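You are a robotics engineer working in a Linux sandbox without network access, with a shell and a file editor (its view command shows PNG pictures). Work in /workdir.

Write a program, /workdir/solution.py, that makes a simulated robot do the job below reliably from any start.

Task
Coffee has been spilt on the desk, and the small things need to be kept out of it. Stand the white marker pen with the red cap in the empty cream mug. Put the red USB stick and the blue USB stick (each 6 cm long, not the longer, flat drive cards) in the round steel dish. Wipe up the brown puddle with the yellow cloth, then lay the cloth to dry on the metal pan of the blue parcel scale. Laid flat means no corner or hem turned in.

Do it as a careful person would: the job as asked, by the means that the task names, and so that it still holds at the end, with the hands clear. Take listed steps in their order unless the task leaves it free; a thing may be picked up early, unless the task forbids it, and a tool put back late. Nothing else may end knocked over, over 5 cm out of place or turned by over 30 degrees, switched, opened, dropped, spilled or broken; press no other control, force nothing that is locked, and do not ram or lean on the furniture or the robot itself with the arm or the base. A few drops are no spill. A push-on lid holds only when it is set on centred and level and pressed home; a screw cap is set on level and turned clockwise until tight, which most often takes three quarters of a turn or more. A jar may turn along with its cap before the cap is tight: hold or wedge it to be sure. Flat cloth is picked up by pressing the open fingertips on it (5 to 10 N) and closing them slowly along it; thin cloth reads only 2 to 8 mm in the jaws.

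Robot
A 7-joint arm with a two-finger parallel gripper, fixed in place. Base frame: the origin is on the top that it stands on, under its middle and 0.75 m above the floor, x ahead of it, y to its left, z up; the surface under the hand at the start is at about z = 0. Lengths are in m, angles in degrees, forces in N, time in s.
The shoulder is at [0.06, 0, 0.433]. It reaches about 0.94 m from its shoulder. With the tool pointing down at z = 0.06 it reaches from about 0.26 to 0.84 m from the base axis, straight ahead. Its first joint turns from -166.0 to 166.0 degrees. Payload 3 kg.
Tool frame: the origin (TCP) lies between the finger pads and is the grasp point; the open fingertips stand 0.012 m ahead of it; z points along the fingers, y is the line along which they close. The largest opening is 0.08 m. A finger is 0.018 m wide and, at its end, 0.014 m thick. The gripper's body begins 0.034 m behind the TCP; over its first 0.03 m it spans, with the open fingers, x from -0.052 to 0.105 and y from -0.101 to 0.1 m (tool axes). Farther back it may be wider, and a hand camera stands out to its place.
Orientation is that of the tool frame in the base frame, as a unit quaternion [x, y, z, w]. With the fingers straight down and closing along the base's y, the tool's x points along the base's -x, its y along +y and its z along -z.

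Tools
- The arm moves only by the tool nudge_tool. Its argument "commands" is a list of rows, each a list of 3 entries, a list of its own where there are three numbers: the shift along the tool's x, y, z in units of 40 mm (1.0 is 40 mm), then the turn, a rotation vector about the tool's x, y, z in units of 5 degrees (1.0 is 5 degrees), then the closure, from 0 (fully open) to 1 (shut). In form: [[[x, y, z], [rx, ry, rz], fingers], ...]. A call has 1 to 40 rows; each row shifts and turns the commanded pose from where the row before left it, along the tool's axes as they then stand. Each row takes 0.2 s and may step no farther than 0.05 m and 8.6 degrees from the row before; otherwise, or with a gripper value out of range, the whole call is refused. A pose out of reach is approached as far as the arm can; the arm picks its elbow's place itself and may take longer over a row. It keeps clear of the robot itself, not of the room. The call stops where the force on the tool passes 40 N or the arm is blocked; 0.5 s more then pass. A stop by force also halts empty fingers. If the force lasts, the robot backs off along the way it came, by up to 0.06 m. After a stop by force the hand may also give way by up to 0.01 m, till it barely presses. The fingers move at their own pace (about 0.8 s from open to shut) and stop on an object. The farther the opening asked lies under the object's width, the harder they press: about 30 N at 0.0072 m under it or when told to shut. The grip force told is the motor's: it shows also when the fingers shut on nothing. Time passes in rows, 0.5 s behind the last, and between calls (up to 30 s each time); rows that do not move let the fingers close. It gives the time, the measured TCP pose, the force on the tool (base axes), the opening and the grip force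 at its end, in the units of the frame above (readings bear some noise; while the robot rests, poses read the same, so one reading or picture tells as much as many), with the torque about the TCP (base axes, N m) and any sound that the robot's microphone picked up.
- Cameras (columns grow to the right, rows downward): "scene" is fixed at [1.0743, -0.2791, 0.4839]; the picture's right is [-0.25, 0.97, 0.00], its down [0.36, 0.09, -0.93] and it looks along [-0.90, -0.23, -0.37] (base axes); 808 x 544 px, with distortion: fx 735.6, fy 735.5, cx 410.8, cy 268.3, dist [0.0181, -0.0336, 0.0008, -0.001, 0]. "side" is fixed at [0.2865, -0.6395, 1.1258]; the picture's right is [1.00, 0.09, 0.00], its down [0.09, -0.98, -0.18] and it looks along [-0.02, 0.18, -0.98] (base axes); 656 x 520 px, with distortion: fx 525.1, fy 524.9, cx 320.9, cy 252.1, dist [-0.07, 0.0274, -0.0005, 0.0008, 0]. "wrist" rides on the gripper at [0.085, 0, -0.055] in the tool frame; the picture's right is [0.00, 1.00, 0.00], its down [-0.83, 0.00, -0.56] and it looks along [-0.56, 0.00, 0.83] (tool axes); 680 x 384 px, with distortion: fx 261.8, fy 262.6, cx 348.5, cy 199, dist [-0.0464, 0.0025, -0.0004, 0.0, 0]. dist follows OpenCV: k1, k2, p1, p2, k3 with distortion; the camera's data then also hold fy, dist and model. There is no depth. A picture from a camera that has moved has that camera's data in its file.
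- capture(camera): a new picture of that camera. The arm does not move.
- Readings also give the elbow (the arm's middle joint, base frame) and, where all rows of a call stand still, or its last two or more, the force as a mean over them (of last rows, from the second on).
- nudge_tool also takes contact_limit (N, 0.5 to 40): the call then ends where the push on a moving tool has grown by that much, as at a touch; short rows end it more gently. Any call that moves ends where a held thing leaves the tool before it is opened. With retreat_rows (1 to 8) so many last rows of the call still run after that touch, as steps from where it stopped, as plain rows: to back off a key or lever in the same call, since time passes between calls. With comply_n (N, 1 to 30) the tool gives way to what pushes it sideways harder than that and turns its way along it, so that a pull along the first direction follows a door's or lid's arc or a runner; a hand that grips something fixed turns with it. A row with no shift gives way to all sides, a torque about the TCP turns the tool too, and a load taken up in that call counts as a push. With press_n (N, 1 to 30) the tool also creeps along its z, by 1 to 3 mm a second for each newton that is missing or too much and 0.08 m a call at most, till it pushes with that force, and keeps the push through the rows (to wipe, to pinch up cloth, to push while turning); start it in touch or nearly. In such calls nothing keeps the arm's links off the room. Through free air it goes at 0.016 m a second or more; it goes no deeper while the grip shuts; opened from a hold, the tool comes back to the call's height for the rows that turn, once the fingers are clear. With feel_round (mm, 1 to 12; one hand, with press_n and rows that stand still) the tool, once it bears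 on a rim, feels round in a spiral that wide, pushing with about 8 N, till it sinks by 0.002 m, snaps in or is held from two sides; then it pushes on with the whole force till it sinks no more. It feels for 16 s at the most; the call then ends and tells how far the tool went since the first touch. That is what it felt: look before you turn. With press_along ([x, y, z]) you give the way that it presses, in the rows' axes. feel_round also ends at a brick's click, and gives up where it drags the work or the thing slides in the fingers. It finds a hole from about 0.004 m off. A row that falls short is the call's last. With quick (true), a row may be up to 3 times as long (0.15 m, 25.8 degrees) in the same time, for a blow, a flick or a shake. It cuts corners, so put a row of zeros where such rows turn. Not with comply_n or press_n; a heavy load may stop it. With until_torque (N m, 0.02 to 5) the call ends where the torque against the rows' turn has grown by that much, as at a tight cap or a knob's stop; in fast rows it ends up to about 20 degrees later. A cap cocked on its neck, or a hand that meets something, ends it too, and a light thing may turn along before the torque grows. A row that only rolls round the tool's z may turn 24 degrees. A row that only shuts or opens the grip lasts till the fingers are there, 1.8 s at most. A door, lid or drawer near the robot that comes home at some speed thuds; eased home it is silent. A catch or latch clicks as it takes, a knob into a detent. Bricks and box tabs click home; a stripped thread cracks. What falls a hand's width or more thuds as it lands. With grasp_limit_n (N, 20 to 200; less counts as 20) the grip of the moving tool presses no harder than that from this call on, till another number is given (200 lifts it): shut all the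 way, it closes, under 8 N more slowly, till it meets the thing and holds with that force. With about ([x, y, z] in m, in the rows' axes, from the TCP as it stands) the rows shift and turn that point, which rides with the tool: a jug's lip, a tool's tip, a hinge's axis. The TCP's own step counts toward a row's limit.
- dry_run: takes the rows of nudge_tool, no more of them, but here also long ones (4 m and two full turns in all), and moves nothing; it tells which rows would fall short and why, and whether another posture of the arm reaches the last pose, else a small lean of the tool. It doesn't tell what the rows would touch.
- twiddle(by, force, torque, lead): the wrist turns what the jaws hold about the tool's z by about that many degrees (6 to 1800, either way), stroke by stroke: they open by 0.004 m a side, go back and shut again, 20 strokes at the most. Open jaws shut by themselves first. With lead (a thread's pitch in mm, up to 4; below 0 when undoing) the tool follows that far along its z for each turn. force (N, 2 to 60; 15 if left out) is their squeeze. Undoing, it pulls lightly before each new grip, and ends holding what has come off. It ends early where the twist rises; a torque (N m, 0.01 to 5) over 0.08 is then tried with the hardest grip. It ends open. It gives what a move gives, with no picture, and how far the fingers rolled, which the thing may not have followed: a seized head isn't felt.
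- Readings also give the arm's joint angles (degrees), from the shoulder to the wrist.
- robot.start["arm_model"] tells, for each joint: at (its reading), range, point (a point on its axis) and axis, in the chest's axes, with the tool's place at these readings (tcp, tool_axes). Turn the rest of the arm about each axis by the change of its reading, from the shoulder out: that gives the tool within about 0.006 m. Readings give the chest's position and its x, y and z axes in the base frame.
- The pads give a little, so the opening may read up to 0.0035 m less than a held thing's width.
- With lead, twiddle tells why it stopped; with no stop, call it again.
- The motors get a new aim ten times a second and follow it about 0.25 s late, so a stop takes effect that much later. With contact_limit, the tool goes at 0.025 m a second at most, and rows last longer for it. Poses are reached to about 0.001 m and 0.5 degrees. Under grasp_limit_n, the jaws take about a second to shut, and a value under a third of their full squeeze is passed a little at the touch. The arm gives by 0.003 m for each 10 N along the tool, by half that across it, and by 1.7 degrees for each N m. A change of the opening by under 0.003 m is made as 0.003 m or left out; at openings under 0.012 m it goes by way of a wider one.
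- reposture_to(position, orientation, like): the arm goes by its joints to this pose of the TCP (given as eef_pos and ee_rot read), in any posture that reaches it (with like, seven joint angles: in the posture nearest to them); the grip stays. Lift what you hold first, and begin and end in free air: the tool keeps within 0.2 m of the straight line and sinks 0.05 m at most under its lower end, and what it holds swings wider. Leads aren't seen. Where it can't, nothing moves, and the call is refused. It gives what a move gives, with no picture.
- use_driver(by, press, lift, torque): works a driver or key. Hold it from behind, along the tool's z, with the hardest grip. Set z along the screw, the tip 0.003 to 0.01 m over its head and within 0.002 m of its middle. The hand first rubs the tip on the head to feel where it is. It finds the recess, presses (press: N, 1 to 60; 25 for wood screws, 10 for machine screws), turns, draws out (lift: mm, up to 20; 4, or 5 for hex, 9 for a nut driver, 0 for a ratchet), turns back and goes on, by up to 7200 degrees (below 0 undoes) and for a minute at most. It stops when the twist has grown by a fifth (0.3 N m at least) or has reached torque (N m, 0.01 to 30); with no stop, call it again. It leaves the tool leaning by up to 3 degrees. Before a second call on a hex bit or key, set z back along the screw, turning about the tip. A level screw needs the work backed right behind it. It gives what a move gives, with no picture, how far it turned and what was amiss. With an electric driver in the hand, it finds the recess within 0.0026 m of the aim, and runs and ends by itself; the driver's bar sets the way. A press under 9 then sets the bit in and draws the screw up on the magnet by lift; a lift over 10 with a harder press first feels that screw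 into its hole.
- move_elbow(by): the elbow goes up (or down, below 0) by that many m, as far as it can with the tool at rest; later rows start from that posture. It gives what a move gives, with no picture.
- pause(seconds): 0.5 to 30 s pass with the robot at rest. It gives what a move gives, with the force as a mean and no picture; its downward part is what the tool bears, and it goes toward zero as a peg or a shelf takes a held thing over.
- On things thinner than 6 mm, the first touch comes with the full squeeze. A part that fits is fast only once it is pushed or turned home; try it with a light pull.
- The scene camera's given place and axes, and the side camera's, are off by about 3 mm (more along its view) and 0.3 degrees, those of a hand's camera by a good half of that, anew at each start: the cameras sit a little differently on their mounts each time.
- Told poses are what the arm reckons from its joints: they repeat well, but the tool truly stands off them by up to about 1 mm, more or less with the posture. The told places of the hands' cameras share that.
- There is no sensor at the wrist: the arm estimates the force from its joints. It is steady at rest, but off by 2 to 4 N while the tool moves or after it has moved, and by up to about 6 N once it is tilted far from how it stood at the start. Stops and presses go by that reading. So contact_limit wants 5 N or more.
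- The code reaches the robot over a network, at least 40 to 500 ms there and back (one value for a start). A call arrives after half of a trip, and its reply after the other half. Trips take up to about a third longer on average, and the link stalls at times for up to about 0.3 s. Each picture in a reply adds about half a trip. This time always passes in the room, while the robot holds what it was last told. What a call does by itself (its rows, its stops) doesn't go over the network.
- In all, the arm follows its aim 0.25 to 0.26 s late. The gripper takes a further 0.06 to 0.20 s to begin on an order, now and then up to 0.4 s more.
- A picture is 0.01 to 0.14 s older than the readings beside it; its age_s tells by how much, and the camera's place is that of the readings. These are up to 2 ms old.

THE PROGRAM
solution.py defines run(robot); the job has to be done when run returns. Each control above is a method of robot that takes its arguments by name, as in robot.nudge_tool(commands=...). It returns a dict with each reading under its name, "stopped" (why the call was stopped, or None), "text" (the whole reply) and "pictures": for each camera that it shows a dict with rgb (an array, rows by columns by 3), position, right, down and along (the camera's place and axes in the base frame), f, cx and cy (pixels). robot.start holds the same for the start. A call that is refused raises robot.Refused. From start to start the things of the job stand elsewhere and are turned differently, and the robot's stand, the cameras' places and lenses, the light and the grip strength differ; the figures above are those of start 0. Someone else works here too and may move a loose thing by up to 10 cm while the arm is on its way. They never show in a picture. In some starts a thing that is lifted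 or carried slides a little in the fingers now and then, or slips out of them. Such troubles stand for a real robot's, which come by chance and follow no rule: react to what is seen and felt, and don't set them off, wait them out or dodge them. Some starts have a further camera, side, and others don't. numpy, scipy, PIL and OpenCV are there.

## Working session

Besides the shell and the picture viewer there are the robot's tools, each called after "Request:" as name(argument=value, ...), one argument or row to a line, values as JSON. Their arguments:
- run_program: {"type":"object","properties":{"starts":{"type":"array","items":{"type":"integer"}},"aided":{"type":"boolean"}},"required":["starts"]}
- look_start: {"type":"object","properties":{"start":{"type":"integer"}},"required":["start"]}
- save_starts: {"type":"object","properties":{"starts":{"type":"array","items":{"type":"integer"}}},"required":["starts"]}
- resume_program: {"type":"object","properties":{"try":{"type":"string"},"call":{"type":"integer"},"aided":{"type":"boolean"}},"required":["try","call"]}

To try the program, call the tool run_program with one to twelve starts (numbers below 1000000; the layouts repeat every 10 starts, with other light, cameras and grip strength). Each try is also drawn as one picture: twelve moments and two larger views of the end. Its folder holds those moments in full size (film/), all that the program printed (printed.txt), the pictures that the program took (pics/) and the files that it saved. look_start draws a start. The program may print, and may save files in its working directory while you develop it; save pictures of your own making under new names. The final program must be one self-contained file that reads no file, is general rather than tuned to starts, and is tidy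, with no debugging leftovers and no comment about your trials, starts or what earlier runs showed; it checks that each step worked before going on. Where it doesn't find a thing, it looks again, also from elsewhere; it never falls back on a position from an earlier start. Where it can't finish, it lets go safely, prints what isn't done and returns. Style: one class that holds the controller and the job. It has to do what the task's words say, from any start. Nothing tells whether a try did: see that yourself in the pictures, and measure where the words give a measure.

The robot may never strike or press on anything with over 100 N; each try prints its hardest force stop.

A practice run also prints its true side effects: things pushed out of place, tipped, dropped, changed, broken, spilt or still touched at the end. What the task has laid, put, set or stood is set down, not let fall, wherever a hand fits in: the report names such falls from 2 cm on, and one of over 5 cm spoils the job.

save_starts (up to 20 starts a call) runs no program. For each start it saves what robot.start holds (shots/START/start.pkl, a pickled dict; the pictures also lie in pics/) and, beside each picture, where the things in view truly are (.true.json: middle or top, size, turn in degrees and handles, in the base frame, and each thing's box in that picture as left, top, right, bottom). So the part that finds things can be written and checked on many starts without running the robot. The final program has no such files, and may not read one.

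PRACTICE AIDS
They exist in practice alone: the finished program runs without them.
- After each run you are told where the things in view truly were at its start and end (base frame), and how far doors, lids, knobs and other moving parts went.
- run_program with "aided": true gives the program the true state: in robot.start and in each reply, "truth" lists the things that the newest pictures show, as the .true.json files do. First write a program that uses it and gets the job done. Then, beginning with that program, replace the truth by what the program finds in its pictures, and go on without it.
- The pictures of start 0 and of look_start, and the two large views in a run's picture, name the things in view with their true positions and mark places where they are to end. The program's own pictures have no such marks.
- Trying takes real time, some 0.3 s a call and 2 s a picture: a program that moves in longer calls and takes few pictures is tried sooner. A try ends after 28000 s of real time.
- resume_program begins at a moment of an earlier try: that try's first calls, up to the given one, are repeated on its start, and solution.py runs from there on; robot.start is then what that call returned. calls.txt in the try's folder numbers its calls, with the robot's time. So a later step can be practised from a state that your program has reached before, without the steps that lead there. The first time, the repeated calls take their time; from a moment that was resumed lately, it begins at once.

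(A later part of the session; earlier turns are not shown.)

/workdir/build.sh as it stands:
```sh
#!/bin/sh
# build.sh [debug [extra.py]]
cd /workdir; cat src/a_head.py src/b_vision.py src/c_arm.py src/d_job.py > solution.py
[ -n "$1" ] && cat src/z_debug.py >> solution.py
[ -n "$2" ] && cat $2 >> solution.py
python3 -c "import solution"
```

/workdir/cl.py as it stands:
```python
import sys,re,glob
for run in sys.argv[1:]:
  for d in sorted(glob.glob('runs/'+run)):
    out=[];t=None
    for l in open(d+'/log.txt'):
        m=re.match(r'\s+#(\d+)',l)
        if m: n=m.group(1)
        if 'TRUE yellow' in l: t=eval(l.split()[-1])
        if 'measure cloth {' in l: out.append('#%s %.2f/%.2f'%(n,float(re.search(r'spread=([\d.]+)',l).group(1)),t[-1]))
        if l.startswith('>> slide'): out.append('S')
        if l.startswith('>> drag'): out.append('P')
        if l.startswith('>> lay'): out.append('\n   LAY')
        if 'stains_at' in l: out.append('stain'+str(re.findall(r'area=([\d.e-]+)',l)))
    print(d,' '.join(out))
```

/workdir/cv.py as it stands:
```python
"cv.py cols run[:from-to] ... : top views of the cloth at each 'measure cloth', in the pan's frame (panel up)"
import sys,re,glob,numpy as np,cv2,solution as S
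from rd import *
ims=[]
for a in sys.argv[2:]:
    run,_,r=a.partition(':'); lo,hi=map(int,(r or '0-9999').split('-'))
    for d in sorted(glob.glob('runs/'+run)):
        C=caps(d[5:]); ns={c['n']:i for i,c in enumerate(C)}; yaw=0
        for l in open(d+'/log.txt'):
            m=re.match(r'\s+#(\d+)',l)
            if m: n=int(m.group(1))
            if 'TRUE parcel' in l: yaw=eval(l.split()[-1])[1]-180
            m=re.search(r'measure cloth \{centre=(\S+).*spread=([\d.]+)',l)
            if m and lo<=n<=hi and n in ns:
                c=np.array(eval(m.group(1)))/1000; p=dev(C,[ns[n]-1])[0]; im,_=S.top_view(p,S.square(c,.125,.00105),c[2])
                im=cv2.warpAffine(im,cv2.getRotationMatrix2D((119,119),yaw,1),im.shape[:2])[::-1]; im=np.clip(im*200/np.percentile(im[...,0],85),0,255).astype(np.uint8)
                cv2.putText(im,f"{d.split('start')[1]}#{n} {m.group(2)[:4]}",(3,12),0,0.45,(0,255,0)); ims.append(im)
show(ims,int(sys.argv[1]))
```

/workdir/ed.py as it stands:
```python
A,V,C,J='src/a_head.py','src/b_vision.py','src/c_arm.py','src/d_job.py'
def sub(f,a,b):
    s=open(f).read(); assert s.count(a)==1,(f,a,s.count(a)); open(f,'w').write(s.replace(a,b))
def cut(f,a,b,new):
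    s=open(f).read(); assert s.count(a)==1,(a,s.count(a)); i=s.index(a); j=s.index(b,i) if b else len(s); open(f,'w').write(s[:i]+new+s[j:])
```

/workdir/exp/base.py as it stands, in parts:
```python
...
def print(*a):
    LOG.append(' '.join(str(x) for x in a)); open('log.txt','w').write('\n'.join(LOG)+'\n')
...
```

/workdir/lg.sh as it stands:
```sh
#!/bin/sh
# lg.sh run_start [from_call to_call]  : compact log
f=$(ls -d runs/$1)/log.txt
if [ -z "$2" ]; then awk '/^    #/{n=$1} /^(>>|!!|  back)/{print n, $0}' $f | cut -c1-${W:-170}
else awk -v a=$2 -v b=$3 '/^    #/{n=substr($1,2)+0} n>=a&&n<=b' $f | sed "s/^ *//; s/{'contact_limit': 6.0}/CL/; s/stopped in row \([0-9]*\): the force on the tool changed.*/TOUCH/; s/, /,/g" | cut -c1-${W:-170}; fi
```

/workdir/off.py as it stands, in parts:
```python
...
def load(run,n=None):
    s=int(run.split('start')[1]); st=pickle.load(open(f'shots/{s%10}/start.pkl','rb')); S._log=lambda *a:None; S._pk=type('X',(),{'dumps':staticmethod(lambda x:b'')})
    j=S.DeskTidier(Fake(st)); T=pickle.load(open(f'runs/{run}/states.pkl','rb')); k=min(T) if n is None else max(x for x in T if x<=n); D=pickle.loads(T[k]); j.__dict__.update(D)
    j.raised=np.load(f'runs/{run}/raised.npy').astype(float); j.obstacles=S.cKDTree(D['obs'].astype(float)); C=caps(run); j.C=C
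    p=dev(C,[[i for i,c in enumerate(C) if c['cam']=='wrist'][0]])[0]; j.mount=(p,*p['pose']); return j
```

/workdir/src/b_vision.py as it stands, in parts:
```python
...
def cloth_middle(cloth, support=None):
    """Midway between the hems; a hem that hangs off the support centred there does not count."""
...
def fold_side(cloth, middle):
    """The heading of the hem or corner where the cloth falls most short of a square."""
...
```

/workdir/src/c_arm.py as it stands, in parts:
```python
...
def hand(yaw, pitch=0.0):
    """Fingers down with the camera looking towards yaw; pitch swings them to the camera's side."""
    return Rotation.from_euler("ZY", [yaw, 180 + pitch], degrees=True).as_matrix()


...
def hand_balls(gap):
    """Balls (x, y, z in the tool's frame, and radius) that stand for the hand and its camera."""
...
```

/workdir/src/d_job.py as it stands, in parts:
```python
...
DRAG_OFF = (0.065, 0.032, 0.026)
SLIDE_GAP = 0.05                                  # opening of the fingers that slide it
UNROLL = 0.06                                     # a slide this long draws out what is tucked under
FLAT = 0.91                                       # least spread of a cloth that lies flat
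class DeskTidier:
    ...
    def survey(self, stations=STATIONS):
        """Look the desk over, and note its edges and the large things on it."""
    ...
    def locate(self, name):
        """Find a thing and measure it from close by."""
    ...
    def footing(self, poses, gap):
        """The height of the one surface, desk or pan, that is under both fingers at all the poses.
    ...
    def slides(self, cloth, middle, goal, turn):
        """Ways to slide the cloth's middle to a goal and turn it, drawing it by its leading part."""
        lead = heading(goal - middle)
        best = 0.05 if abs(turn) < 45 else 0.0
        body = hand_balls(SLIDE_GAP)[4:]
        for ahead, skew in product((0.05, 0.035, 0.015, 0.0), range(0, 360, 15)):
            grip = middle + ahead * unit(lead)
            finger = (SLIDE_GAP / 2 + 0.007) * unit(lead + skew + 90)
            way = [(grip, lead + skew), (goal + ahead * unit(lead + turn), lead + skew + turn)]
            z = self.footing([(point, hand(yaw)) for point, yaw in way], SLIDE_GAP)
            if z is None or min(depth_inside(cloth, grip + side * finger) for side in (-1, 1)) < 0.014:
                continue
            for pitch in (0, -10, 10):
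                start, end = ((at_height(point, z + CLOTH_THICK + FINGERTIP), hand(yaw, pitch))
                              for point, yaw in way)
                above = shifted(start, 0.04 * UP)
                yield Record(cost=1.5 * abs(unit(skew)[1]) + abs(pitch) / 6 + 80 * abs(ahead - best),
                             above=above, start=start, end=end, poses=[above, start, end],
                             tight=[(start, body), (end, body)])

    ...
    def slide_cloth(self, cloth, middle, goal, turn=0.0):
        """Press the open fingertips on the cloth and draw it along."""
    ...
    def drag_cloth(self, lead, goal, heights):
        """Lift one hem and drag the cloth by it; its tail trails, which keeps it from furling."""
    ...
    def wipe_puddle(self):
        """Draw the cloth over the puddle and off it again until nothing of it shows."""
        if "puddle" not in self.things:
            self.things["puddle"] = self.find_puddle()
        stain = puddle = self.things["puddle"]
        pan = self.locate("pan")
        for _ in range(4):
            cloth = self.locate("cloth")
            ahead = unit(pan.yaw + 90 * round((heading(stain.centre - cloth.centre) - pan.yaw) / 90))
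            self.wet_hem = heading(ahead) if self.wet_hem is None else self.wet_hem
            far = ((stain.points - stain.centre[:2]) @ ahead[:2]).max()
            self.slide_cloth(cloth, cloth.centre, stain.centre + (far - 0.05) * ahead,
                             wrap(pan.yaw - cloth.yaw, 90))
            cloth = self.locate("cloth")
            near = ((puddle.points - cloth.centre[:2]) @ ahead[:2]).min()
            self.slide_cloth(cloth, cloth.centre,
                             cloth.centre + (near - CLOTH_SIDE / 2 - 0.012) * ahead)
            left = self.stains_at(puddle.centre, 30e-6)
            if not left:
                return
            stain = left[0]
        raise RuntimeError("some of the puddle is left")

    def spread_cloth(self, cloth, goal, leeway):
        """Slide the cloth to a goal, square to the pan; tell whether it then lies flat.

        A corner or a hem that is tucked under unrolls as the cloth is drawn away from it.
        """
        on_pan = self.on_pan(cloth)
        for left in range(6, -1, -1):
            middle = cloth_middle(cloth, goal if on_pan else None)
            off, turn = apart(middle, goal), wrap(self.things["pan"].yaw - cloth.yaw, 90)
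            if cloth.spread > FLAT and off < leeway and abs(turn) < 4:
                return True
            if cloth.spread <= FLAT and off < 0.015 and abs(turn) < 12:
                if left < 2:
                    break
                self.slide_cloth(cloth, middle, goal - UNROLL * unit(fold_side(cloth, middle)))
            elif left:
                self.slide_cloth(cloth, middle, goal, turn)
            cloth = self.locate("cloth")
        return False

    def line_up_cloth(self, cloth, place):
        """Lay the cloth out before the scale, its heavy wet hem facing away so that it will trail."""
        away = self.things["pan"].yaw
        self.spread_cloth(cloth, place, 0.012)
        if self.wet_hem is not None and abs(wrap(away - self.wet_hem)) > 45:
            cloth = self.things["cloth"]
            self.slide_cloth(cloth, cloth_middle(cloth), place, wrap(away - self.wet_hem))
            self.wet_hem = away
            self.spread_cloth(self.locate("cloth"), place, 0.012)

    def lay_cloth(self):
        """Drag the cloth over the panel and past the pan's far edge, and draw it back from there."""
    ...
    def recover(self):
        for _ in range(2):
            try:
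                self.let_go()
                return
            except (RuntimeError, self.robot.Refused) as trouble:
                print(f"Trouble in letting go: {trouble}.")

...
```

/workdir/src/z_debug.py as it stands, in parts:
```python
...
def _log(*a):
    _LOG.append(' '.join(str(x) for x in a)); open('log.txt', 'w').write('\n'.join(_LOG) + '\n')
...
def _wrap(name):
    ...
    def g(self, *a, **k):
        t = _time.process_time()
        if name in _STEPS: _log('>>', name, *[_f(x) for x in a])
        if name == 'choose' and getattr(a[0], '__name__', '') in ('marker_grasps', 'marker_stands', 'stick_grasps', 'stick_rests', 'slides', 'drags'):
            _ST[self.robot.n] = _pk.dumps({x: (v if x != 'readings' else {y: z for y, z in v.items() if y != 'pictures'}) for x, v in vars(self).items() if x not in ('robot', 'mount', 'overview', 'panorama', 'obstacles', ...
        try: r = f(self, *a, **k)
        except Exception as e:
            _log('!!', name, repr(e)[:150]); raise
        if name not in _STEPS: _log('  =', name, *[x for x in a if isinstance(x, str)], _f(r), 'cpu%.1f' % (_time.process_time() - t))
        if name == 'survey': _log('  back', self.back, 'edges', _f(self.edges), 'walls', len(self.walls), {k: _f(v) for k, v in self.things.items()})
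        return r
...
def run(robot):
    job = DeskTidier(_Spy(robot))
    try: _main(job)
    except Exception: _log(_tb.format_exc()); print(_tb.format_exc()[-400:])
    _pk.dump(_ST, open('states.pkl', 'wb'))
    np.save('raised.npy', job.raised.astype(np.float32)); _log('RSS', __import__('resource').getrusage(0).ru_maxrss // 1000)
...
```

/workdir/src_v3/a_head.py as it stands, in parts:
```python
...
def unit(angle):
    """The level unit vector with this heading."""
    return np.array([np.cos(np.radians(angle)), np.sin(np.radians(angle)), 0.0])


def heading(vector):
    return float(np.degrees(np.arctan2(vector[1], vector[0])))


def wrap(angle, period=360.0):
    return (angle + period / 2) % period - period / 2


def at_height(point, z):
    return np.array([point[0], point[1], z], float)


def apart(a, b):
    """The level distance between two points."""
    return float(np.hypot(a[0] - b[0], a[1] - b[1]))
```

```bash
cd /workdir; cat > /tmp/e.py <<'E'
from ed import *
cut(J,"        lead = heading(goal - middle)\n","            z = self.footing([(point, hand(yaw))",'''        lead = heading(goal - middle)
        if self.wet_hem is not None:
            middle = middle + WET_BIAS * unit(self.wet_hem)
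            goal = goal + WET_BIAS * unit(self.wet_hem + turn)
        best = min(0.05, apart(goal, middle)) if abs(turn) < 45 else 0.0
        body = hand_balls(SLIDE_GAP)[4:]
        for ahead, skew in product(np.arange(-0.03, 0.051, 0.016), range(0, 360, 15)):
            grip = middle + ahead * unit(lead)
            finger = (SLIDE_GAP / 2 + 0.007) * unit(lead + skew + 90)
            way = [(grip, lead + skew), (goal + ahead * unit(lead + turn), lead + skew + turn)]
''')
sub(J,"""                yield Record(cost=1.5 * abs(unit(skew)[1]) + abs(pitch) / 6""","""                yield Record(cost=1.5 * abs(unit(lead + skew - facing)[1]) + abs(pitch) / 6""")
sub(J,"""        best = min(0.05, apart(goal, middle)) if abs(turn) < 45 else 0.0
""","""        best, facing = min(0.05, apart(goal, middle)), lead
        if abs(turn) > 45:
            best, facing = 0.0, self.wet_hem
""")
sub(J,"""UNROLL = 0.06 ""","""WET_BIAS = 0.025                                  # from its middle to where it balances when wet
UNROLL = 0.06 """)
sub(J,"SLIDE_GAP = 0.05 ","SLIDE_GAP = 0.06 ")
cut(J,"""            self.wet_hem = heading(ahead) if""","""            cloth = self.locate("cloth")
            near =""",'''            level = stain.centre + (cloth.centre - stain.centre) @ ahead * ahead
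            if apart(level, cloth.centre) > 0.008 and self.wet_hem is None:
                self.slide_cloth(cloth, cloth.centre, level, wrap(pan.yaw - cloth.yaw, 90))
                cloth = self.locate("cloth")
            far = ((stain.points - stain.centre[:2]) @ ahead[:2]).max()
            self.slide_cloth(cloth, cloth.centre, stain.centre + (far - 0.05) * ahead)
            if self.wet_hem is None:
                self.wet_hem = heading(ahead)
''')
cut(J,"    def spread_cloth(","    def line_up_cloth",'''    def spread_cloth(self, cloth, goal, leeway):
        """Slide the cloth to a goal, square to the pan; tell whether it then lies flat.

        What is tucked under unrolls on the desk as the cloth is drawn away from it. On the smooth
        pan it comes along instead, so there it is slid out over the edge, where it drops free.
        """
        on_pan, remedies = self.on_pan(cloth), 2
        for left in range(7, -1, -1):
            middle = cloth_middle(cloth, goal if on_pan else None)
            off, turn = apart(middle, goal), wrap(self.things["pan"].yaw - cloth.yaw, 90)
            flat = cloth.spread > FLAT
            if not left or (flat and off < leeway and abs(turn) < 4):
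                return flat and off < 2 * leeway
            if flat or off > 0.015 or abs(turn) > 12:
                self.slide_cloth(cloth, middle, goal, turn)
            elif remedies:
                remedies -= 1
                side = fold_side(cloth, middle)
                way = UNROLL * abs(unit(side - cloth.yaw)).sum() * unit(side)
                self.slide_cloth(cloth, middle, goal + way if on_pan else goal - way)
            else:
                return False
            cloth = self.locate("cloth")

''')
E
python3 - < /tmp/e.py; cat > exp/c3.py <<'E'
def _main(job):
    global DRAG_ON
    job.survey(); job.wipe_puddle()
    k = int(abs(job.robot.start['pictures']['wrist']['cx']) * 10) % 2
    full = job.line_up_cloth
    for i, (h, rot) in enumerate(((.085, 1), (.085, 1), (.085, 1)) if k else ((.085, 0), (.098, 0), (.085, 1))):
        try:
            pan = job.things['pan']; o = UNROLL * unit(pan.yaw); before = at_height(pan.centre, 0) + o + .2055 * unit(pan.yaw)
            if i and job.on_pan(job.locate('cloth')): job.drag_cloth(pan.yaw, before + o, DRAG_OFF)
            DRAG_ON = (h, h, .058); _log('VAR', h)
            job.line_up_cloth = full if rot else lambda c, p: job.spread_cloth(c, p, .012)
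            job.lay_cloth(); print(h, rot, 'ok', job.readings['time'])
        except RuntimeError as e:
            print(h, rot, e); job.recover()
        if job.readings['time'] > 480: break
E
./build.sh debug exp/c3.py; python3 - <<'E'
import json,glob
for s in range(30,40): print(s,int(json.load(open(glob.glob(f'runs/013_start{s}/pics/000_wrist.json')[0]))['cx']*10)%2,end='; ')
E
```

```text
30 1; 31 1; 32 1; 33 1; 34 1; 35 1; 36 1; 37 1; 38 1; 39 1; 
```

```bash
cd /workdir && python3 - <<'E'
import json,glob
for s in range(30,40): d=json.load(open(glob.glob(f'runs/013_start{s}/pics/000_wrist.json')[0])); print(s,d['f'],d['cx'],end='; ')
E
sed -i "s/^    k = .*/    k = job.robot.start['pictures']['wrist']['f'] > 264/" exp/c3.py
```

```text
30 261.8 348.5; 31 261.8 348.5; 32 261.8 348.5; 33 261.8 348.5; 34 261.8 348.5; 35 261.8 348.5; 36 261.8 348.5; 37 261.8 348.5; 38 261.8 348.5; 39 261.8 348.5; 
```

```bash
cd /workdir && python3 - <<'E'
import json,glob
for s in range(30,40): d=json.load(open(glob.glob(f'runs/013_start{s}/pics/000_scene.json')[0])); print(s,int(abs(d['position'][0])*1000)%2,end='; ')
E
sed -i "s/^    k = .*/    k = int(abs(job.robot.start['pictures']['scene']['position'][0]) * 1000) % 2/" exp/c3.py; ./build.sh debug exp/c3.py
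```

```text
30 1; 31 1; 32 0; 33 1; 34 0; 35 0; 36 0; 37 1; 38 0; 39 1; 
```

Request:
run_program(
  starts=[30,31,32,33,34,35,38,39],
  aided=true,
)

```text
start 30: the program ran to its end; ended at 106 s after 112 calls; force stops 0; side effects: none; picture: runs/015_start30/film.png
truly, at the start (base frame, m): marker pen middle [0.156, -0.171, 0.009], turned -15.0 degrees; mug top [0.262, -0.445, 0.007], turned -135.0 degrees; usb stick middle [0.235, -0.576, 0.005], turned -125.0 degrees; dish top [0.156, -0.367, 0.014], turned -138.0 degrees; usb stick middle [0.115, -0.699, 0.005], turned -168.0 degrees; yellow microfibre cloth middle [0.456, -0.46, 0.003], its own corners [[0.57, -0.452, 0.003], [0.451, -0.35, 0.006], [0.346, -0.467, 0.003], [0.465, -0.569, 0.005]], 100% lying open; parcel scale pan top [0.317, -0.687, 0.032], turned 135.0 degrees; spray head middle [-0.028, -0.693, 0.124], slid to 0.0 (shut 0.0, open 0.005); spare heat sink middle [-0.014, -0.509, 0.016], turned 135.0 degrees; mug middle [0.249, -0.458, 0.048], turned -135.0 degrees; steel parts dish middle [0.156, -0.367, 0.021], turned -138.0 degrees; screen cleaner middle [-0.028, -0.693, 0.056], turned 135.0 degrees; paste pot lid middle [-0.099, -0.41, 0.023], turned 135.0 degrees; rescue disc middle [-0.177, -0.488, 0.063], turned 135.0 degrees; pen pot middle [-0.113, -0.622, 0.049], turned 135.0 degrees; returned memory module middle [0.049, -0.311, 0.002], turned 149.0 degrees
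truly, at the end (base frame, m): marker pen middle [0.156, -0.171, 0.009], turned -15.0 degrees; mug top [0.262, -0.445, 0.007], turned -135.0 degrees; usb stick middle [0.235, -0.576, 0.005], turned -125.0 degrees; dish top [0.156, -0.367, 0.014], turned -138.0 degrees; usb stick middle [0.115, -0.699, 0.005], turned -168.0 degrees; yellow microfibre cloth middle [0.442, -0.495, 0.003], its own corners [[0.557, -0.494, 0.003], [0.445, -0.384, 0.005], [0.333, -0.494, 0.003], [0.445, -0.604, 0.004]], 100% lying open; parcel scale pan top [0.317, -0.687, 0.032], turned 135.0 degrees; scale pan middle [0.316, -0.688, 0.03], slid to -0.0 (shut 0.0, open 0.004); parcel scale middle [0.332, -0.672, 0.011], turned 135.0 degrees; scale tare key middle [0.346, -0.57, 0.024], slid to -0.0 (shut 0.0, open 0.002); mug middle [0.249, -0.458, 0.048], turned -135.0 degrees; bud pot lid middle [0.202, -0.937, 0.081], turned 135.0 degrees; cotton bud middle [0.212, -0.923, 0.04], turned -38.0 degrees; cotton bud middle [0.199, -0.92, 0.04], turned 7.0 degrees; cotton bud middle [0.219, -0.935, 0.04], turned -83.0 degrees; cotton bud middle [0.188, -0.926, 0.04], turned 52.0 degrees
truly, parts that move: spray head slides from 0 (shut) to 5 (open) mm: 0 at the start, 0 to 0 on the way, 0 at the end; scale tare key slides from 0 (shut) to 2 (open) mm: -0 at the start, -0 to -0 on the way, -0 at the end; scale pan slides from 0 (shut) to 4 (open) mm: -0 at the start, -0 to -0 on the way, -0 at the end; top pedestal drawer slides from 0 (shut) to 455 (open) mm: 0 at the start, 0 to 0 on the way, 0 at the end
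^^^^^^^^^^^^^^^^^^^^^^^^^^^^^^^^^^^^^^^^^^^^^^^^^^^^^^^^^^^^^^^^^^^^^^^^^^^^^^^^^^^^^^^^^^^^^^^^^^^^^^^^^^^^^^^^^^^^^^^^^^^^^^^^^^^^^^^^^^^^^^^^^^^^^^^^^^^^^^^^^^^^^^^^^^^^^^^^^^^^^^^^^^^^^^^^^^^^^^^^^^^^^^^^^^^^^^^^^^^^^^^^^^^^^^^^^^^^^^^^^^^^^^^^^^^^^^^^^^^^^^^^^^^^^^^^^^^^^^^^^^^^^^^^^^^^^
_pickle.PicklingError: Can't pickle <class '<run_path>.DeskTidier'>: import of module '<run_path>' failed

start 31: the program ran to its end; ended at 138 s after 112 calls; force stops 0; side effects: none; picture: runs/015_start31/film.png
truly, at the start (base frame, m): marker pen middle [0.274, 0.112, 0.009], turned 3.0 degrees; mug top [0.542, -0.151, 0.007], turned 165.0 degrees; usb stick middle [0.499, -0.253, 0.005], turned 152.0 degrees; dish top [0.37, -0.21, 0.014], turned 180.0 degrees; usb stick middle [0.552, -0.404, 0.005], turned 13.0 degrees; yellow microfibre cloth middle [0.648, -0.004, 0.003], its own corners [[0.723, 0.083, 0.003], [0.566, 0.071, 0.006], [0.575, -0.086, 0.003], [0.732, -0.074, 0.005]], 100% lying open; parcel scale pan top [0.71, -0.262, 0.032], turned 180.0 degrees
truly, at the end (base frame, m): marker pen middle [0.274, 0.112, 0.009], turned 3.0 degrees; mug top [0.542, -0.151, 0.007], turned 165.0 degrees; usb stick middle [0.499, -0.253, 0.005], turned 152.0 degrees; dish top [0.37, -0.21, 0.014], turned 180.0 degrees; usb stick middle [0.552, -0.404, 0.005], turned 13.0 degrees; yellow microfibre cloth middle [0.662, -0.039, 0.003], its own corners [[0.744, 0.041, 0.003], [0.587, 0.042, 0.006], [0.583, -0.115, 0.003], [0.74, -0.113, 0.005]], 100% lying open; parcel scale pan top [0.71, -0.262, 0.032], turned 180.0 degrees; scale pan middle [0.71, -0.263, 0.03], slid to -0.0 (shut 0.0, open 0.004); parcel scale middle [0.71, -0.24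, 0.011], turned 180.0 degrees; scale tare key middle [0.648, -0.158, 0.024], slid to -0.0 (shut 0.0, open 0.002); mug middle [0.525, -0.147, 0.048], turned 165.0 degrees; bud pot lid middle [0.805, -0.52, 0.081], turned 180.0 degrees; cotton bud middle [0.803, -0.503, 0.04], turned 7.0 degrees; cotton bud middle [0.791, -0.51, 0.04], turned 52.0 degrees; cotton bud middle [0.816, -0.507, 0.04], turned -38.0 degrees; cotton bud middle [0.788, -0.522, 0.04], turned 97.0 degrees
truly, parts that move: scale tare key slides from 0 (shut) to 2 (open) mm: -0 at the start, -0 to -0 on the way, -0 at the end; scale pan slides from 0 (shut) to 4 (open) mm: -0 at the start, -0 to -0 on the way, -0 at the end; spray head slides from 0 (shut) to 5 (open) mm: 0 at the start, 0 to 0 on the way, 0 at the end; top pedestal drawer slides from 0 (shut) to 455 (open) mm: 0 at the start, 0 to 0 on the way, 0 at the end
^^^^^^^^^^^^^^^^^^^^^^^^^^^^^^^^^^^^^^^^^^^^^^^^^^^^^^^^^^^^^^^^^^^^^^^^^^^^^^^^^^^^^^^^^^^^^^^^^^^^^^^^^^^^^^^^^^^^^^^^^^^^^^^^^^^^^^^^^^^^^^^^^^^^^^^^^^^^^^^^^^^^^^^^^^^^^^^^^^^^^^^^^^^^^^^^^^^^^^^^^^^^^^^^^^^^^^^^^^^^^^^^^^^^^^^^^^^^^^^^^^^^^^^^^^^^^^^^^^^^^^^^^^^^^^^^^^^^^^^^^^^^^^^^^^^^^
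_pickle.PicklingError: Can't pickle <class '<run_path>.DeskTidier'>: import of module '<run_path>' failed

start 32: the program ran to its end; ended at 115 s after 112 calls; force stops 0; side effects: none; picture: runs/015_start32/film.png
truly, at the start (base frame, m): marker pen middle [0.25, 0.299, 0.009], turned -33.0 degrees; mug top [0.41, 0.226, 0.007], turned -45.0 degrees; usb stick middle [0.27, 0.157, 0.005], turned -156.0 degrees; dish top [0.375, 0.078, 0.014], turned -135.0 degrees; usb stick middle [0.556, 0.009, 0.005], turned -2.0 degrees; yellow microfibre cloth middle [0.425, 0.42, 0.003], its own corners [[0.417, 0.535, 0.003], [0.314, 0.415, 0.006], [0.431, 0.311, 0.003], [0.534, 0.43, 0.005]], 100% lying open; parcel scale pan top [0.652, 0.282, 0.032], turned -135.0 degrees; spare heat sink middle [0.474, -0.049, 0.016], turned -135.0 degrees; spray head middle [0.658, -0.064, 0.124], slid to 0.0 (shut 0.0, open 0.005); paste pot lid middle [0.375, -0.134, 0.023], turned -135.0 degrees; steel parts dish middle [0.375, 0.078, 0.021], turned -135.0 degrees; rescue disc middle [0.452, -0.212, 0.063], turned -135.0 degrees; thermal paste pot middle [0.375, -0.134, 0.012], turned -135.0 degrees; backup disc middle [0.472, -0.232, 0.063], turned -135.0 degrees; returned memory module middle [0.276, 0.014, 0.002], turned -121.0 degrees; pen pot middle [0.587, -0.148, 0.049], turned -135.0 degrees
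truly, at the end (base frame, m): marker pen middle [0.25, 0.299, 0.009], turned -33.0 degrees; mug top [0.41, 0.226, 0.007], turned -45.0 degrees; usb stick middle [0.27, 0.157, 0.005], turned -156.0 degrees; dish top [0.375, 0.078, 0.014], turned -135.0 degrees; usb stick middle [0.556, 0.009, 0.005], turned -2.0 degrees; yellow microfibre cloth middle [0.46, 0.407, 0.003], its own corners [[0.459, 0.52, 0.003], [0.35, 0.408, 0.005], [0.462, 0.297, 0.003], [0.568, 0.411, 0.005]], 100% lying open; parcel scale pan top [0.652, 0.282, 0.032], turned -135.0 degrees; scale pan middle [0.652, 0.281, 0.03], slid to -0.0 (shut 0.0, open 0.004); parcel scale middle [0.636, 0.297, 0.011], turned -135.0 degrees; scale tare key middle [0.535, 0.311, 0.024], slid to -0.0 (shut 0.0, open 0.002); mug middle [0.423, 0.214, 0.048], turned -45.0 degrees; bud pot lid middle [0.902, 0.166, 0.081], turned -135.0 degrees; cotton bud middle [0.888, 0.177, 0.04], turned 52.0 degrees; cotton bud middle [0.884, 0.164, 0.04], turned 97.0 degrees; cotton bud middle [0.9, 0.184, 0.04], turned 7.0 degrees; cotton bud middle [0.891, 0.153, 0.04], turned 142.0 degrees
truly, parts that move: spray head slides from 0 (shut) to 5 (open) mm: 0 at the start, 0 to 0 on the way, 0 at the end; scale tare key slides from 0 (shut) to 2 (open) mm: -0 at the start, -0 to -0 on the way, -0 at the end; scale pan slides from 0 (shut) to 4 (open) mm: -0 at the start, -0 to -0 on the way, -0 at the end
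^^^^^^^^^^^^^^^^^^^^^^^^^^^^^^^^^^^^^^^^^^^^^^^^^^^^^^^^^^^^^^^^^^^^^^^^^^^^^^^^^^^^^^^^^^^^^^^^^^^^^^^^^^^^^^^^^^^^^^^^^^^^^^^^^^^^^^^^^^^^^^^^^^^^^^^^^^^^^^^^^^^^^^^^^^^^^^^^^^^^^^^^^^^^^^^^^^^^^^^^^^^^^^^^^^^^^^^^^^^^^^^^^^^^^^^^^^^^^^^^^^^^^^^^^^^^^^^^^^^^^^^^^^^^^^^^^^^^^^^^^^^^^^^^^^^^^^^^^^^^^^^^^^^^^^^^^^^^^^^^^^^^^^^^^^^^^^
AttributeError: Can't get local object '_main.<locals>.<lambda>'

start 33: the program ran to its end; ended at 120 s after 113 calls; force stops 0; side effects: none; picture: runs/015_start33/film.png
truly, at the start (base frame, m): marker pen middle [0.198, 0.267, 0.009], turned -111.0 degrees; mug top [0.389, 0.211, 0.007], turned -146.0 degrees; usb stick middle [0.595, 0.236, 0.005], turned 157.0 degrees; dish top [0.484, 0.091, 0.014], turned 45.0 degrees; usb stick middle [0.657, 0.12, 0.005], turned -89.0 degrees; yellow microfibre cloth middle [0.496, 0.42, 0.003], its own corners [[0.488, 0.535, 0.003], [0.385, 0.415, 0.006], [0.502, 0.311, 0.003], [0.605, 0.43, 0.005]], 100% lying open; parcel scale pan top [0.723, 0.282, 0.032], turned -135.0 degrees; mug middle [0.374, 0.201, 0.048], turned -146.0 degrees; scale tare key middle [0.605, 0.311, 0.024], slid to -0.0 (shut 0.0, open 0.002); steel parts dish middle [0.484, 0.091, 0.021], turned 45.0 degrees; scale pan middle [0.723, 0.281, 0.03], slid to -0.0 (shut 0.0, open 0.004); parcel scale middle [0.707, 0.297, 0.011], turned -135.0 degrees; returned memory module middle [0.346, 0.014, 0.002], turned -121.0 degrees
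truly, at the end (base frame, m): marker pen middle [0.198, 0.267, 0.009], turned -111.0 degrees; mug top [0.389, 0.211, 0.007], turned -146.0 degrees; usb stick middle [0.595, 0.236, 0.005], turned 157.0 degrees; dish top [0.484, 0.091, 0.014], turned 45.0 degrees; usb stick middle [0.657, 0.12, 0.005], turned -89.0 degrees; yellow microfibre cloth middle [0.533, 0.41, 0.006], its own corners [[0.566, 0.502, 0.003], [0.432, 0.43, 0.006], [0.534, 0.31, 0.003], [0.59, 0.366, 0.003]], 77% lying open; parcel scale pan top [0.723, 0.282, 0.032], turned -135.0 degrees; scale pan middle [0.723, 0.281, 0.03], slid to -0.0 (shut 0.0, open 0.004); parcel scale middle [0.707, 0.297, 0.011], turned -135.0 degrees; scale tare key middle [0.605, 0.311, 0.024], slid to -0.0 (shut 0.0, open 0.002); bud pot lid middle [0.972, 0.166, 0.081], turned -135.0 degrees; cotton bud middle [0.959, 0.177, 0.04], turned 52.0 degrees; cotton bud middle [0.955, 0.164, 0.04], turned 97.0 degrees; cotton bud middle [0.97, 0.184, 0.04], turned 7.0 degrees; cotton bud middle [0.962, 0.153, 0.04], turned 142.0 degrees; cotton bud pot middle [0.972, 0.166, 0.041], turned -135.0 degrees
truly, parts that move: scale tare key slides from 0 (shut) to 2 (open) mm: -0 at the start, -0 to -0 on the way, -0 at the end; scale pan slides from 0 (shut) to 4 (open) mm: -0 at the start, -0 to -0 on the way, -0 at the end; spray head slides from 0 (shut) to 5 (open) mm: 0 at the start, 0 to 0 on the way, 0 at the end; top pedestal drawer slides from 0 (shut) to 455 (open) mm: 0 at the start, 0 to 0 on the way, 0 at the end
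^^^^^^^^^^^^^^^^^^^^^^^^^^^^^^^^^^^^^^^^^^^^^^^^^^^^^^^^^^^^^^^^^^^^^^^^^^^^^^^^^^^^^^^^^^^^^^^^^^^^^^^^^^^^^^^^^^^^^^^^^^^^^^^^^^^^^^^^^^^^^^^^^^^^^^^^^^^^^^^^^^^^^^^^^^^^^^^^^^^^^^^^^^^^^^^^^^^^^^^^^^^^^^^^^^^^^^^^^^^^^^^^^^^^^^^^^^^^^^^^^^^^^^^^^^^^^^^^^^^^^^^^^^^^^^^^^^^^^^^^^^^^^^^^^^^^^
_pickle.PicklingError: Can't pickle <class '<run_path>.DeskTidier'>: import of module '<run_path>' failed

start 34: the program ran to its end; ended at 123 s after 112 calls; force stops 0; side effects: none; picture: runs/015_start34/film.png
truly, at the start (base frame, m): marker pen middle [0.264, 0.051, 0.009], turned 5.0 degrees; mug top [0.48, 0.089, 0.007], turned 157.0 degrees; usb stick middle [0.492, -0.216, 0.005], turned -140.0 degrees; dish top [0.37, -0.21, 0.014], turned 180.0 degrees; usb stick middle [0.725, -0.416, 0.005], turned -104.0 degrees; yellow microfibre cloth middle [0.648, -0.004, 0.003], its own corners [[0.723, 0.083, 0.003], [0.566, 0.071, 0.006], [0.575, -0.086, 0.003], [0.732, -0.074, 0.005]], 100% lying open; parcel scale pan top [0.71, -0.262, 0.032], turned 180.0 degrees; mug middle [0.464, 0.096, 0.048], turned 157.0 degrees
truly, at the end (base frame, m): marker pen middle [0.264, 0.051, 0.009], turned 5.0 degrees; mug top [0.48, 0.089, 0.007], turned 157.0 degrees; usb stick middle [0.492, -0.216, 0.005], turned -140.0 degrees; dish top [0.37, -0.21, 0.014], turned 180.0 degrees; usb stick middle [0.725, -0.416, 0.005], turned -104.0 degrees; yellow microfibre cloth middle [0.661, -0.037, 0.003], its own corners [[0.743, 0.043, 0.003], [0.586, 0.044, 0.006], [0.582, -0.112, 0.003], [0.739, -0.114, 0.004]], 100% lying open; parcel scale pan top [0.71, -0.262, 0.032], turned 180.0 degrees; scale pan middle [0.71, -0.263, 0.03], slid to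 -0.0 (shut 0.0, open 0.004); parcel scale middle [0.71, -0.24, 0.011], turned 180.0 degrees; scale tare key middle [0.648, -0.158, 0.024], slid to -0.0 (shut 0.0, open 0.002); bud pot lid middle [0.805, -0.52, 0.081], turned 180.0 degrees; cotton bud middle [0.803, -0.503, 0.04], turned 7.0 degrees; cotton bud middle [0.791, -0.51, 0.04], turned 52.0 degrees; cotton bud middle [0.816, -0.507, 0.04], turned -38.0 degrees; cotton bud middle [0.788, -0.522, 0.04], turned 97.0 degrees; cotton bud middle [0.822, -0.518, 0.04], turned -83.0 degrees
truly, parts that move: scale tare key slides from 0 (shut) to 2 (open) mm: -0 at the start, -0 to -0 on the way, -0 at the end; scale pan slides from 0 (shut) to 4 (open) mm: -0 at the start, -0 to -0 on the way, -0 at the end; spray head slides from 0 (shut) to 5 (open) mm: 0 at the start, 0 to 0 on the way, 0 at the end; top pedestal drawer slides from 0 (shut) to 455 (open) mm: 0 at the start, 0 to 0 on the way, 0 at the end
^^^^^^^^^^^^^^^^^^^^^^^^^^^^^^^^^^^^^^^^^^^^^^^^^^^^^^^^^^^^^^^^^^^^^^^^^^^^^^^^^^^^^^^^^^^^^^^^^^^^^^^^^^^^^^^^^^^^^^^^^^^^^^^^^^^^^^^^^^^^^^^^^^^^^^^^^^^^^^^^^^^^^^^^^^^^^^^^^^^^^^^^^^^^^^^^^^^^^^^^^^^^^^^^^^^^^^^^^^^^^^^^^^^^^^^^^^^^^^^^^^^^^^^^^^^^^^^^^^^^^^^^^^^^^^^^^^^^^^^^^^^^^^^^^^^^^^^^^^^^^^^^^^^^^^^^^^^^^^^^^^^^^^^^^^^^^^
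AttributeError: Can't get local object '_main.<locals>.<lambda>'

start 35: the program ran to its end; ended at 105 s after 112 calls; force stops 0; side effects: none; picture: runs/015_start35/film.png
truly, at the start (base frame, m): marker pen middle [0.266, 0.177, 0.009], turned -171.0 degrees; mug top [0.514, 0.121, 0.007], turned -45.0 degrees; usb stick middle [0.366, 0.156, 0.005], turned -141.0 degrees; dish top [0.41, 0.042, 0.014], turned -135.0 degrees; usb stick middle [0.724, -0.006, 0.005], turned -111.0 degrees; yellow microfibre cloth middle [0.46, 0.385, 0.003], its own corners [[0.452, 0.499, 0.003], [0.35, 0.38, 0.006], [0.467, 0.275, 0.003], [0.569, 0.395, 0.005]], 100% lying open; parcel scale pan top [0.687, 0.246, 0.032], turned -135.0 degrees; scale tare key middle [0.57, 0.276, 0.024], slid to -0.0 (shut 0.0, open 0.002); mug middle [0.527, 0.108, 0.048], turned -45.0 degrees
truly, at the end (base frame, m): marker pen middle [0.266, 0.177, 0.009], turned -171.0 degrees; mug top [0.514, 0.121, 0.007], turned -45.0 degrees; usb stick middle [0.366, 0.156, 0.005], turned -141.0 degrees; dish top [0.41, 0.042, 0.014], turned -135.0 degrees; usb stick middle [0.724, -0.006, 0.005], turned -111.0 degrees; yellow microfibre cloth middle [0.494, 0.37, 0.003], its own corners [[0.493, 0.484, 0.003], [0.384, 0.371, 0.005], [0.494, 0.26, 0.003], [0.604, 0.373, 0.005]], 100% lying open; parcel scale pan top [0.687, 0.246, 0.032], turned -135.0 degrees; scale pan middle [0.688, 0.246, 0.03], slid to -0.0 (shut 0.0, open 0.004); parcel scale middle [0.672, 0.262, 0.011], turned -135.0 degrees; scale tare key middle [0.57, 0.276, 0.024], slid to -0.0 (shut 0.0, open 0.002); mug middle [0.527, 0.108, 0.048], turned -45.0 degrees; bud pot lid middle [0.937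, 0.131, 0.081], turned -135.0 degrees; cotton bud middle [0.923, 0.141, 0.04], turned 52.0 degrees; cotton bud middle [0.92, 0.129, 0.04], turned 97.0 degrees; cotton bud middle [0.935, 0.148, 0.04], turned 7.0 degrees; cotton bud middle [0.926, 0.117, 0.04], turned 142.0 degrees
truly, parts that move: scale tare key slides from 0 (shut) to 2 (open) mm: -0 at the start, -0 to -0 on the way, -0 at the end; scale pan slides from 0 (shut) to 4 (open) mm: -0 at the start, -0 to -0 on the way, -0 at the end; spray head slides from 0 (shut) to 5 (open) mm: 0 at the start, 0 to 0 on the way, 0 at the end; top pedestal drawer slides from 0 (shut) to 455 (open) mm: 0 at the start, 0 to 0 on the way, 0 at the end
^^^^^^^^^^^^^^^^^^^^^^^^^^^^^^^^^^^^^^^^^^^^^^^^^^^^^^^^^^^^^^^^^^^^^^^^^^^^^^^^^^^^^^^^^^^^^^^^^^^^^^^^^^^^^^^^^^^^^^^^^^^^^^^^^^^^^^^^^^^^^^^^^^^^^^^^^^^^^^^^^^^^^^^^^^^^^^^^^^^^^^^^^^^^^^^^^^^^^^^^^^^^^^^^^^^^^^^^^^^^^^^^^^^^^^^^^^^^^^^^^^^^^^^^^^^^^^^^^^^^^^^^^^^^^^^^^^^^^^^^^^^^^^^^^^^^^^^^^^^^^^^^^^^^^^^^^^^^^^^^^^^^^^^^^^^^^^
AttributeError: Can't get local object '_main.<locals>.<lambda>'

start 38: the program ran to its end; ended at 115 s after 112 calls; force stops 0; side effects: none; picture: runs/015_start38/film.png
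truly, at the start (base frame, m): marker pen middle [0.259, -0.093, 0.009], turned -93.0 degrees; mug top [0.45, -0.18, 0.007], turned -90.0 degrees; usb stick middle [0.513, -0.3, 0.005], turned 27.0 degrees; dish top [0.32, -0.26, 0.014], turned 180.0 degrees; usb stick middle [0.559, -0.541, 0.005], turned 47.0 degrees; yellow microfibre cloth middle [0.598, -0.054, 0.003], its own corners [[0.673, 0.033, 0.003], [0.516, 0.021, 0.006], [0.525, -0.136, 0.003], [0.682, -0.124, 0.005]], 100% lying open; parcel scale pan top [0.66, -0.312, 0.032], turned 180.0 degrees; steel parts dish middle [0.32, -0.26, 0.021], turned 180.0 degrees; paste pot lid middle [0.17, -0.41, 0.023], turned 180.0 degrees; spare heat sink middle [0.3, -0.42, 0.016], turned 180.0 degrees; returned memory module middle [0.205, -0.235, 0.002], turned -166.0 degrees; thermal paste pot middle [0.17, -0.41, 0.012], turned 180.0 degrees; spare memory module middle [0.14, -0.255, 0.002], turned 161.0 degrees; rescue disc middle [0.17, -0.52, 0.063], turned 180.0 degrees; backup disc middle [0.17, -0.548, 0.063], turned 180.0 degrees; spray head middle [0.42, -0.56, 0.124], slid to 0.0 (shut 0.0, open 0.005)
truly, at the end (base frame, m): marker pen middle [0.259, -0.093, 0.009], turned -93.0 degrees; mug top [0.45, -0.18, 0.007], turned -90.0 degrees; usb stick middle [0.513, -0.3, 0.005], turned 27.0 degrees; dish top [0.32, -0.26, 0.014], turned 180.0 degrees; usb stick middle [0.559, -0.541, 0.005], turned 47.0 degrees; yellow microfibre cloth middle [0.611, -0.088, 0.003], its own corners [[0.691, -0.006, 0.003], [0.534, -0.009, 0.006], [0.534, -0.166, 0.003], [0.691, -0.163, 0.004]], 100% lying open; parcel scale pan top [0.66, -0.312, 0.032], turned 180.0 degrees; scale pan middle [0.66, -0.313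, 0.03], slid to -0.0 (shut 0.0, open 0.004); parcel scale middle [0.66, -0.29, 0.011], turned 180.0 degrees; scale tare key middle [0.598, -0.208, 0.024], slid to -0.0 (shut 0.0, open 0.002); bud pot lid middle [0.755, -0.57, 0.081], turned 180.0 degrees; mug middle [0.45, -0.198, 0.048], turned -90.0 degrees; cotton bud middle [0.753, -0.553, 0.04], turned 7.0 degrees; cotton bud middle [0.741, -0.56, 0.04], turned 52.0 degrees; cotton bud middle [0.766, -0.557, 0.04], turned -38.0 degrees; cotton bud middle [0.738, -0.572, 0.04], turned 97.0 degrees
truly, parts that move: spray head slides from 0 (shut) to 5 (open) mm: 0 at the start, 0 to 0 on the way, 0 at the end; scale tare key slides from 0 (shut) to 2 (open) mm: -0 at the start, -0 to -0 on the way, -0 at the end; scale pan slides from 0 (shut) to 4 (open) mm: -0 at the start, -0 to -0 on the way, -0 at the end; top pedestal drawer slides from 0 (shut) to 455 (open) mm: 0 at the start, 0 to 0 on the way, 0 at the end
^^^^^^^^^^^^^^^^^^^^^^^^^^^^^^^^^^^^^^^^^^^^^^^^^^^^^^^^^^^^^^^^^^^^^^^^^^^^^^^^^^^^^^^^^^^^^^^^^^^^^^^^^^^^^^^^^^^^^^^^^^^^^^^^^^^^^^^^^^^^^^^^^^^^^^^^^^^^^^^^^^^^^^^^^^^^^^^^^^^^^^^^^^^^^^^^^^^^^^^^^^^^^^^^^^^^^^^^^^^^^^^^^^^^^^^^^^^^^^^^^^^^^^^^^^^^^^^^^^^^^^^^^^^^^^^^^^^^^^^^^^^^^^^^^^^^^^^^^^^^^^^^^^^^^^^^^^^^^^^^^^^^^^^^^^^^^^
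AttributeError: Can't get local object '_main.<locals>.<lambda>'

start 39: the program ran to its end; ended at 106 s after 112 calls; force stops 0; side effects: none; picture: runs/015_start39/film.png
truly, at the start (base frame, m): marker pen middle [0.344, -0.023, 0.009], turned 107.0 degrees; mug top [0.514, -0.239, 0.007], turned -171.0 degrees; usb stick middle [0.443, -0.386, 0.005], turned 46.0 degrees; dish top [0.32, -0.26, 0.014], turned 180.0 degrees; usb stick middle [0.545, -0.577, 0.005], turned -69.0 degrees; yellow microfibre cloth middle [0.598, -0.054, 0.003], its own corners [[0.673, 0.033, 0.003], [0.516, 0.021, 0.006], [0.525, -0.136, 0.003], [0.682, -0.124, 0.005]], 100% lying open; parcel scale pan top [0.66, -0.312, 0.032], turned 180.0 degrees; mug middle [0.496, -0.242, 0.048], turned -171.0 degrees; scale tare key middle [0.598, -0.208, 0.024], slid to -0.0 (shut 0.0, open 0.002); steel parts dish middle [0.32, -0.26, 0.021], turned 180.0 degrees
truly, at the end (base frame, m): marker pen middle [0.344, -0.023, 0.009], turned 107.0 degrees; mug top [0.514, -0.239, 0.007], turned -171.0 degrees; usb stick middle [0.443, -0.386, 0.005], turned 46.0 degrees; dish top [0.32, -0.26, 0.014], turned 180.0 degrees; usb stick middle [0.545, -0.577, 0.005], turned -69.0 degrees; yellow microfibre cloth middle [0.611, -0.084, 0.003], its own corners [[0.692, -0.003, 0.003], [0.535, -0.004, 0.005], [0.533, -0.161, 0.003], [0.69, -0.16, 0.005]], 100% lying open; parcel scale pan top [0.66, -0.312, 0.032], turned 180.0 degrees; scale pan middle [0.66, -0.313, 0.03], slid to -0.0 (shut 0.0, open 0.004); parcel scale middle [0.66, -0.29, 0.011], turned 180.0 degrees; scale tare key middle [0.598, -0.208, 0.024], slid to -0.0 (shut 0.0, open 0.002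); mug middle [0.496, -0.242, 0.048], turned -171.0 degrees; bud pot lid middle [0.755, -0.57, 0.081], turned 180.0 degrees; cotton bud middle [0.753, -0.553, 0.04], turned 7.0 degrees; cotton bud middle [0.741, -0.56, 0.04], turned 52.0 degrees; cotton bud middle [0.766, -0.557, 0.04], turned -38.0 degrees; cotton bud middle [0.738, -0.572, 0.04], turned 97.0 degrees
truly, parts that move: scale tare key slides from 0 (shut) to 2 (open) mm: -0 at the start, -0 to -0 on the way, -0 at the end; scale pan slides from 0 (shut) to 4 (open) mm: -0 at the start, -0 to -0 on the way, -0 at the end; spray head slides from 0 (shut) to 5 (open) mm: 0 at the start, 0 to 0 on the way, 0 at the end; top pedestal drawer slides from 0 (shut) to 455 (open) mm: 0 at the start, 0 to 0 on the way, 0 at the end
^^^^^^^^^^^^^^^^^^^^^^^^^^^^^^^^^^^^^^^^^^^^^^^^^^^^^^^^^^^^^^^^^^^^^^^^^^^^^^^^^^^^^^^^^^^^^^^^^^^^^^^^^^^^^^^^^^^^^^^^^^^^^^^^^^^^^^^^^^^^^^^^^^^^^^^^^^^^^^^^^^^^^^^^^^^^^^^^^^^^^^^^^^^^^^^^^^^^^^^^^^^^^^^^^^^^^^^^^^^^^^^^^^^^^^^^^^^^^^^^^^^^^^^^^^^^^^^^^^^^^^^^^^^^^^^^^^^^^^^^^^^^^^^^^^^^^
_pickle.PicklingError: Can't pickle <class '<run_path>.DeskTidier'>: import of module '<run_path>' failed
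```

```bash
cd /workdir; python3 cl.py '015*' | sed 's/\/1.00//g; s/0\././g; s/#[0-9]* //g' | cut -c1-330
```

```text
runs/015_start30 stain['.003187'] .42 .97 S .97 S .96 S stain[] 
   LAY .96 S
runs/015_start31 stain['.003243'] .96 .97 S .96 S .94 S stain[] 
   LAY .95 S
runs/015_start32 stain['.003254'] .96 .97 S .98 S .97 S stain[] 
   LAY .97 S
runs/015_start33 stain['.003209'] .97 .97 S .97 S .66/.73 S stain[] 
   LAY .64/.77 S
runs/015_start34 stain['.003208'] .96 .97 S .96 S .97 S stain[] 
   LAY .96 S
runs/015_start35 stain['.003157'] .93 .95 S .96 S .94 S stain[] 
   LAY .96 S
runs/015_start38 stain['.003216'] .93 .96 S .95 S .96 S stain[] 
   LAY .96 S
runs/015_start39 stain['.002845'] .93 .96 S .96 S .96 S stain[] 
   LAY .96 S
```

```bash
cd /workdir && sed -i "s/'obstacles', 'raised')}/'obstacles', 'raised') and not callable(v)}/; s/print(_tb.format_exc()\[-400:\])/print(_tb.format_exc().replace('^', '')[-200:])/" src/z_debug.py; W=200 ./lg.sh 015_start33 60 86 | grep -vE 'cap|lower|cost=0.[0-9]*\}|locate' | grep -E 'slide|choose|press|TRUE|measure'; grep -h 'start=<' runs/015_start3[0145]/log.txt | cut -c1-120; python3 cv.py 6 015_start33 015_start31:80-90
```

```text
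#63 t 62.2 5 {'press_n': 6} <[543,372,16] y71 t-10> F [0.6,2.2,7.5] gap 0.06 0.3 q [29,54,7,110,2,8,-40]  
TRUE yellow microfibre cloth [[0.52,0.396,0.003],[[0.52,0.51,0.003],[0.41,0.398,0.006],[0.52,0.286,0.003],[0.63,0.398,0.005]],0.006,1.0]
= measure cloth {centre=[521,396,4] yaw=45 length=0.1639 area=0.02612 whole=True misfit=0.007387 spread=0.9728} cpu0.0
>> slide_cloth {centre=[521,396,4] yaw=45 length=0.1639 area=0.02612 whole=True misfit=0.007387 spread=0.9728} [521,396,4] [609,484,0]
= choose {cost=49.16 start=<[511,386,16] y14 t0> end=<[599,474,16] y14 t0>} cpu0.1
#76 t 80.8 16 {'press_n': 6} <[598,474,16] y15 t0> F [-2.2,-1.2,7.2] gap 0.06 0.1 q [46,69,-5,72,8,39,22]  
TRUE yellow microfibre cloth [[0.598,0.474,0.009],[[0.625,0.568,0.003],[0.497,0.486,0.006],[0.607,0.374,0.003],[0.656,0.431,0.003]],0.038,0.73]
= measure cloth {centre=[592,471,4] yaw=39 length=0.1649 area=0.01923 whole=True misfit=0.04362 spread=0.6577} cpu0.0
>> slide_cloth {centre=[592,471,4] yaw=39 length=0.1649 area=0.01923 whole=True misfit=0.04362 spread=0.6577} [592,471,4] [527,407,4]
= choose {cost=64.06 start=<[585,465,16] y-59 t10> end=<[521,400,16] y-59 t10>} cpu0.1
  = choose {cost=2.949 start=<[441,-475,16] y15 t0> end=<[416,-499,16] y11 t0>} cpu0.1
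  = choose {cost=3.889 start=<[466,-522,16] y-30 t-9> end=<[552,-611,16] y-30 t-9>} cpu0.2
  = choose {cost=1.766 start=<[499,-554,16] y-75 t0> end=<[422,-477,16] y-75 t0>} cpu0.1
  = choose {cost=2.346 start=<[648,-37,16] y-120 t0> end=<[645,-72,16] y-123 t0>} cpu0.1
  = choose {cost=14.92 start=<[681,-38,16] y-44 t10> end=<[806,-38,16] y-44 t10>} cpu0.1
  = choose {cost=24.68 start=<[807,-38,16] y-45 t10> end=<[699,-38,16] y-45 t10>} cpu0.1
  = choose {cost=0.7887 start=<[648,-38,16] y-89 t0> end=<[645,-72,16] y-94 t0>} cpu0.1
  = choose {cost=1.721 start=<[699,-39,16] y0 t0> end=<[822,-38,16] y0 t0>} cpu0.1
  = choose {cost=1.498 start=<[746,-37,16] y-30 t0> end=<[635,-37,16] y-30 t0>} cpu0.1
  = choose {cost=0.8033 start=<[485,363,16] y-45 t0> end=<[508,337,16] y-48 t0>} cpu0.1
  = choose {cost=1.635 start=<[521,397,16] y45 t0> end=<[610,486,16] y45 t0>} cpu0.1
  = choose {cost=1.475 start=<[555,432,16] y15 t0> end=<[477,354,16] y15 t0>} cpu0.1
```

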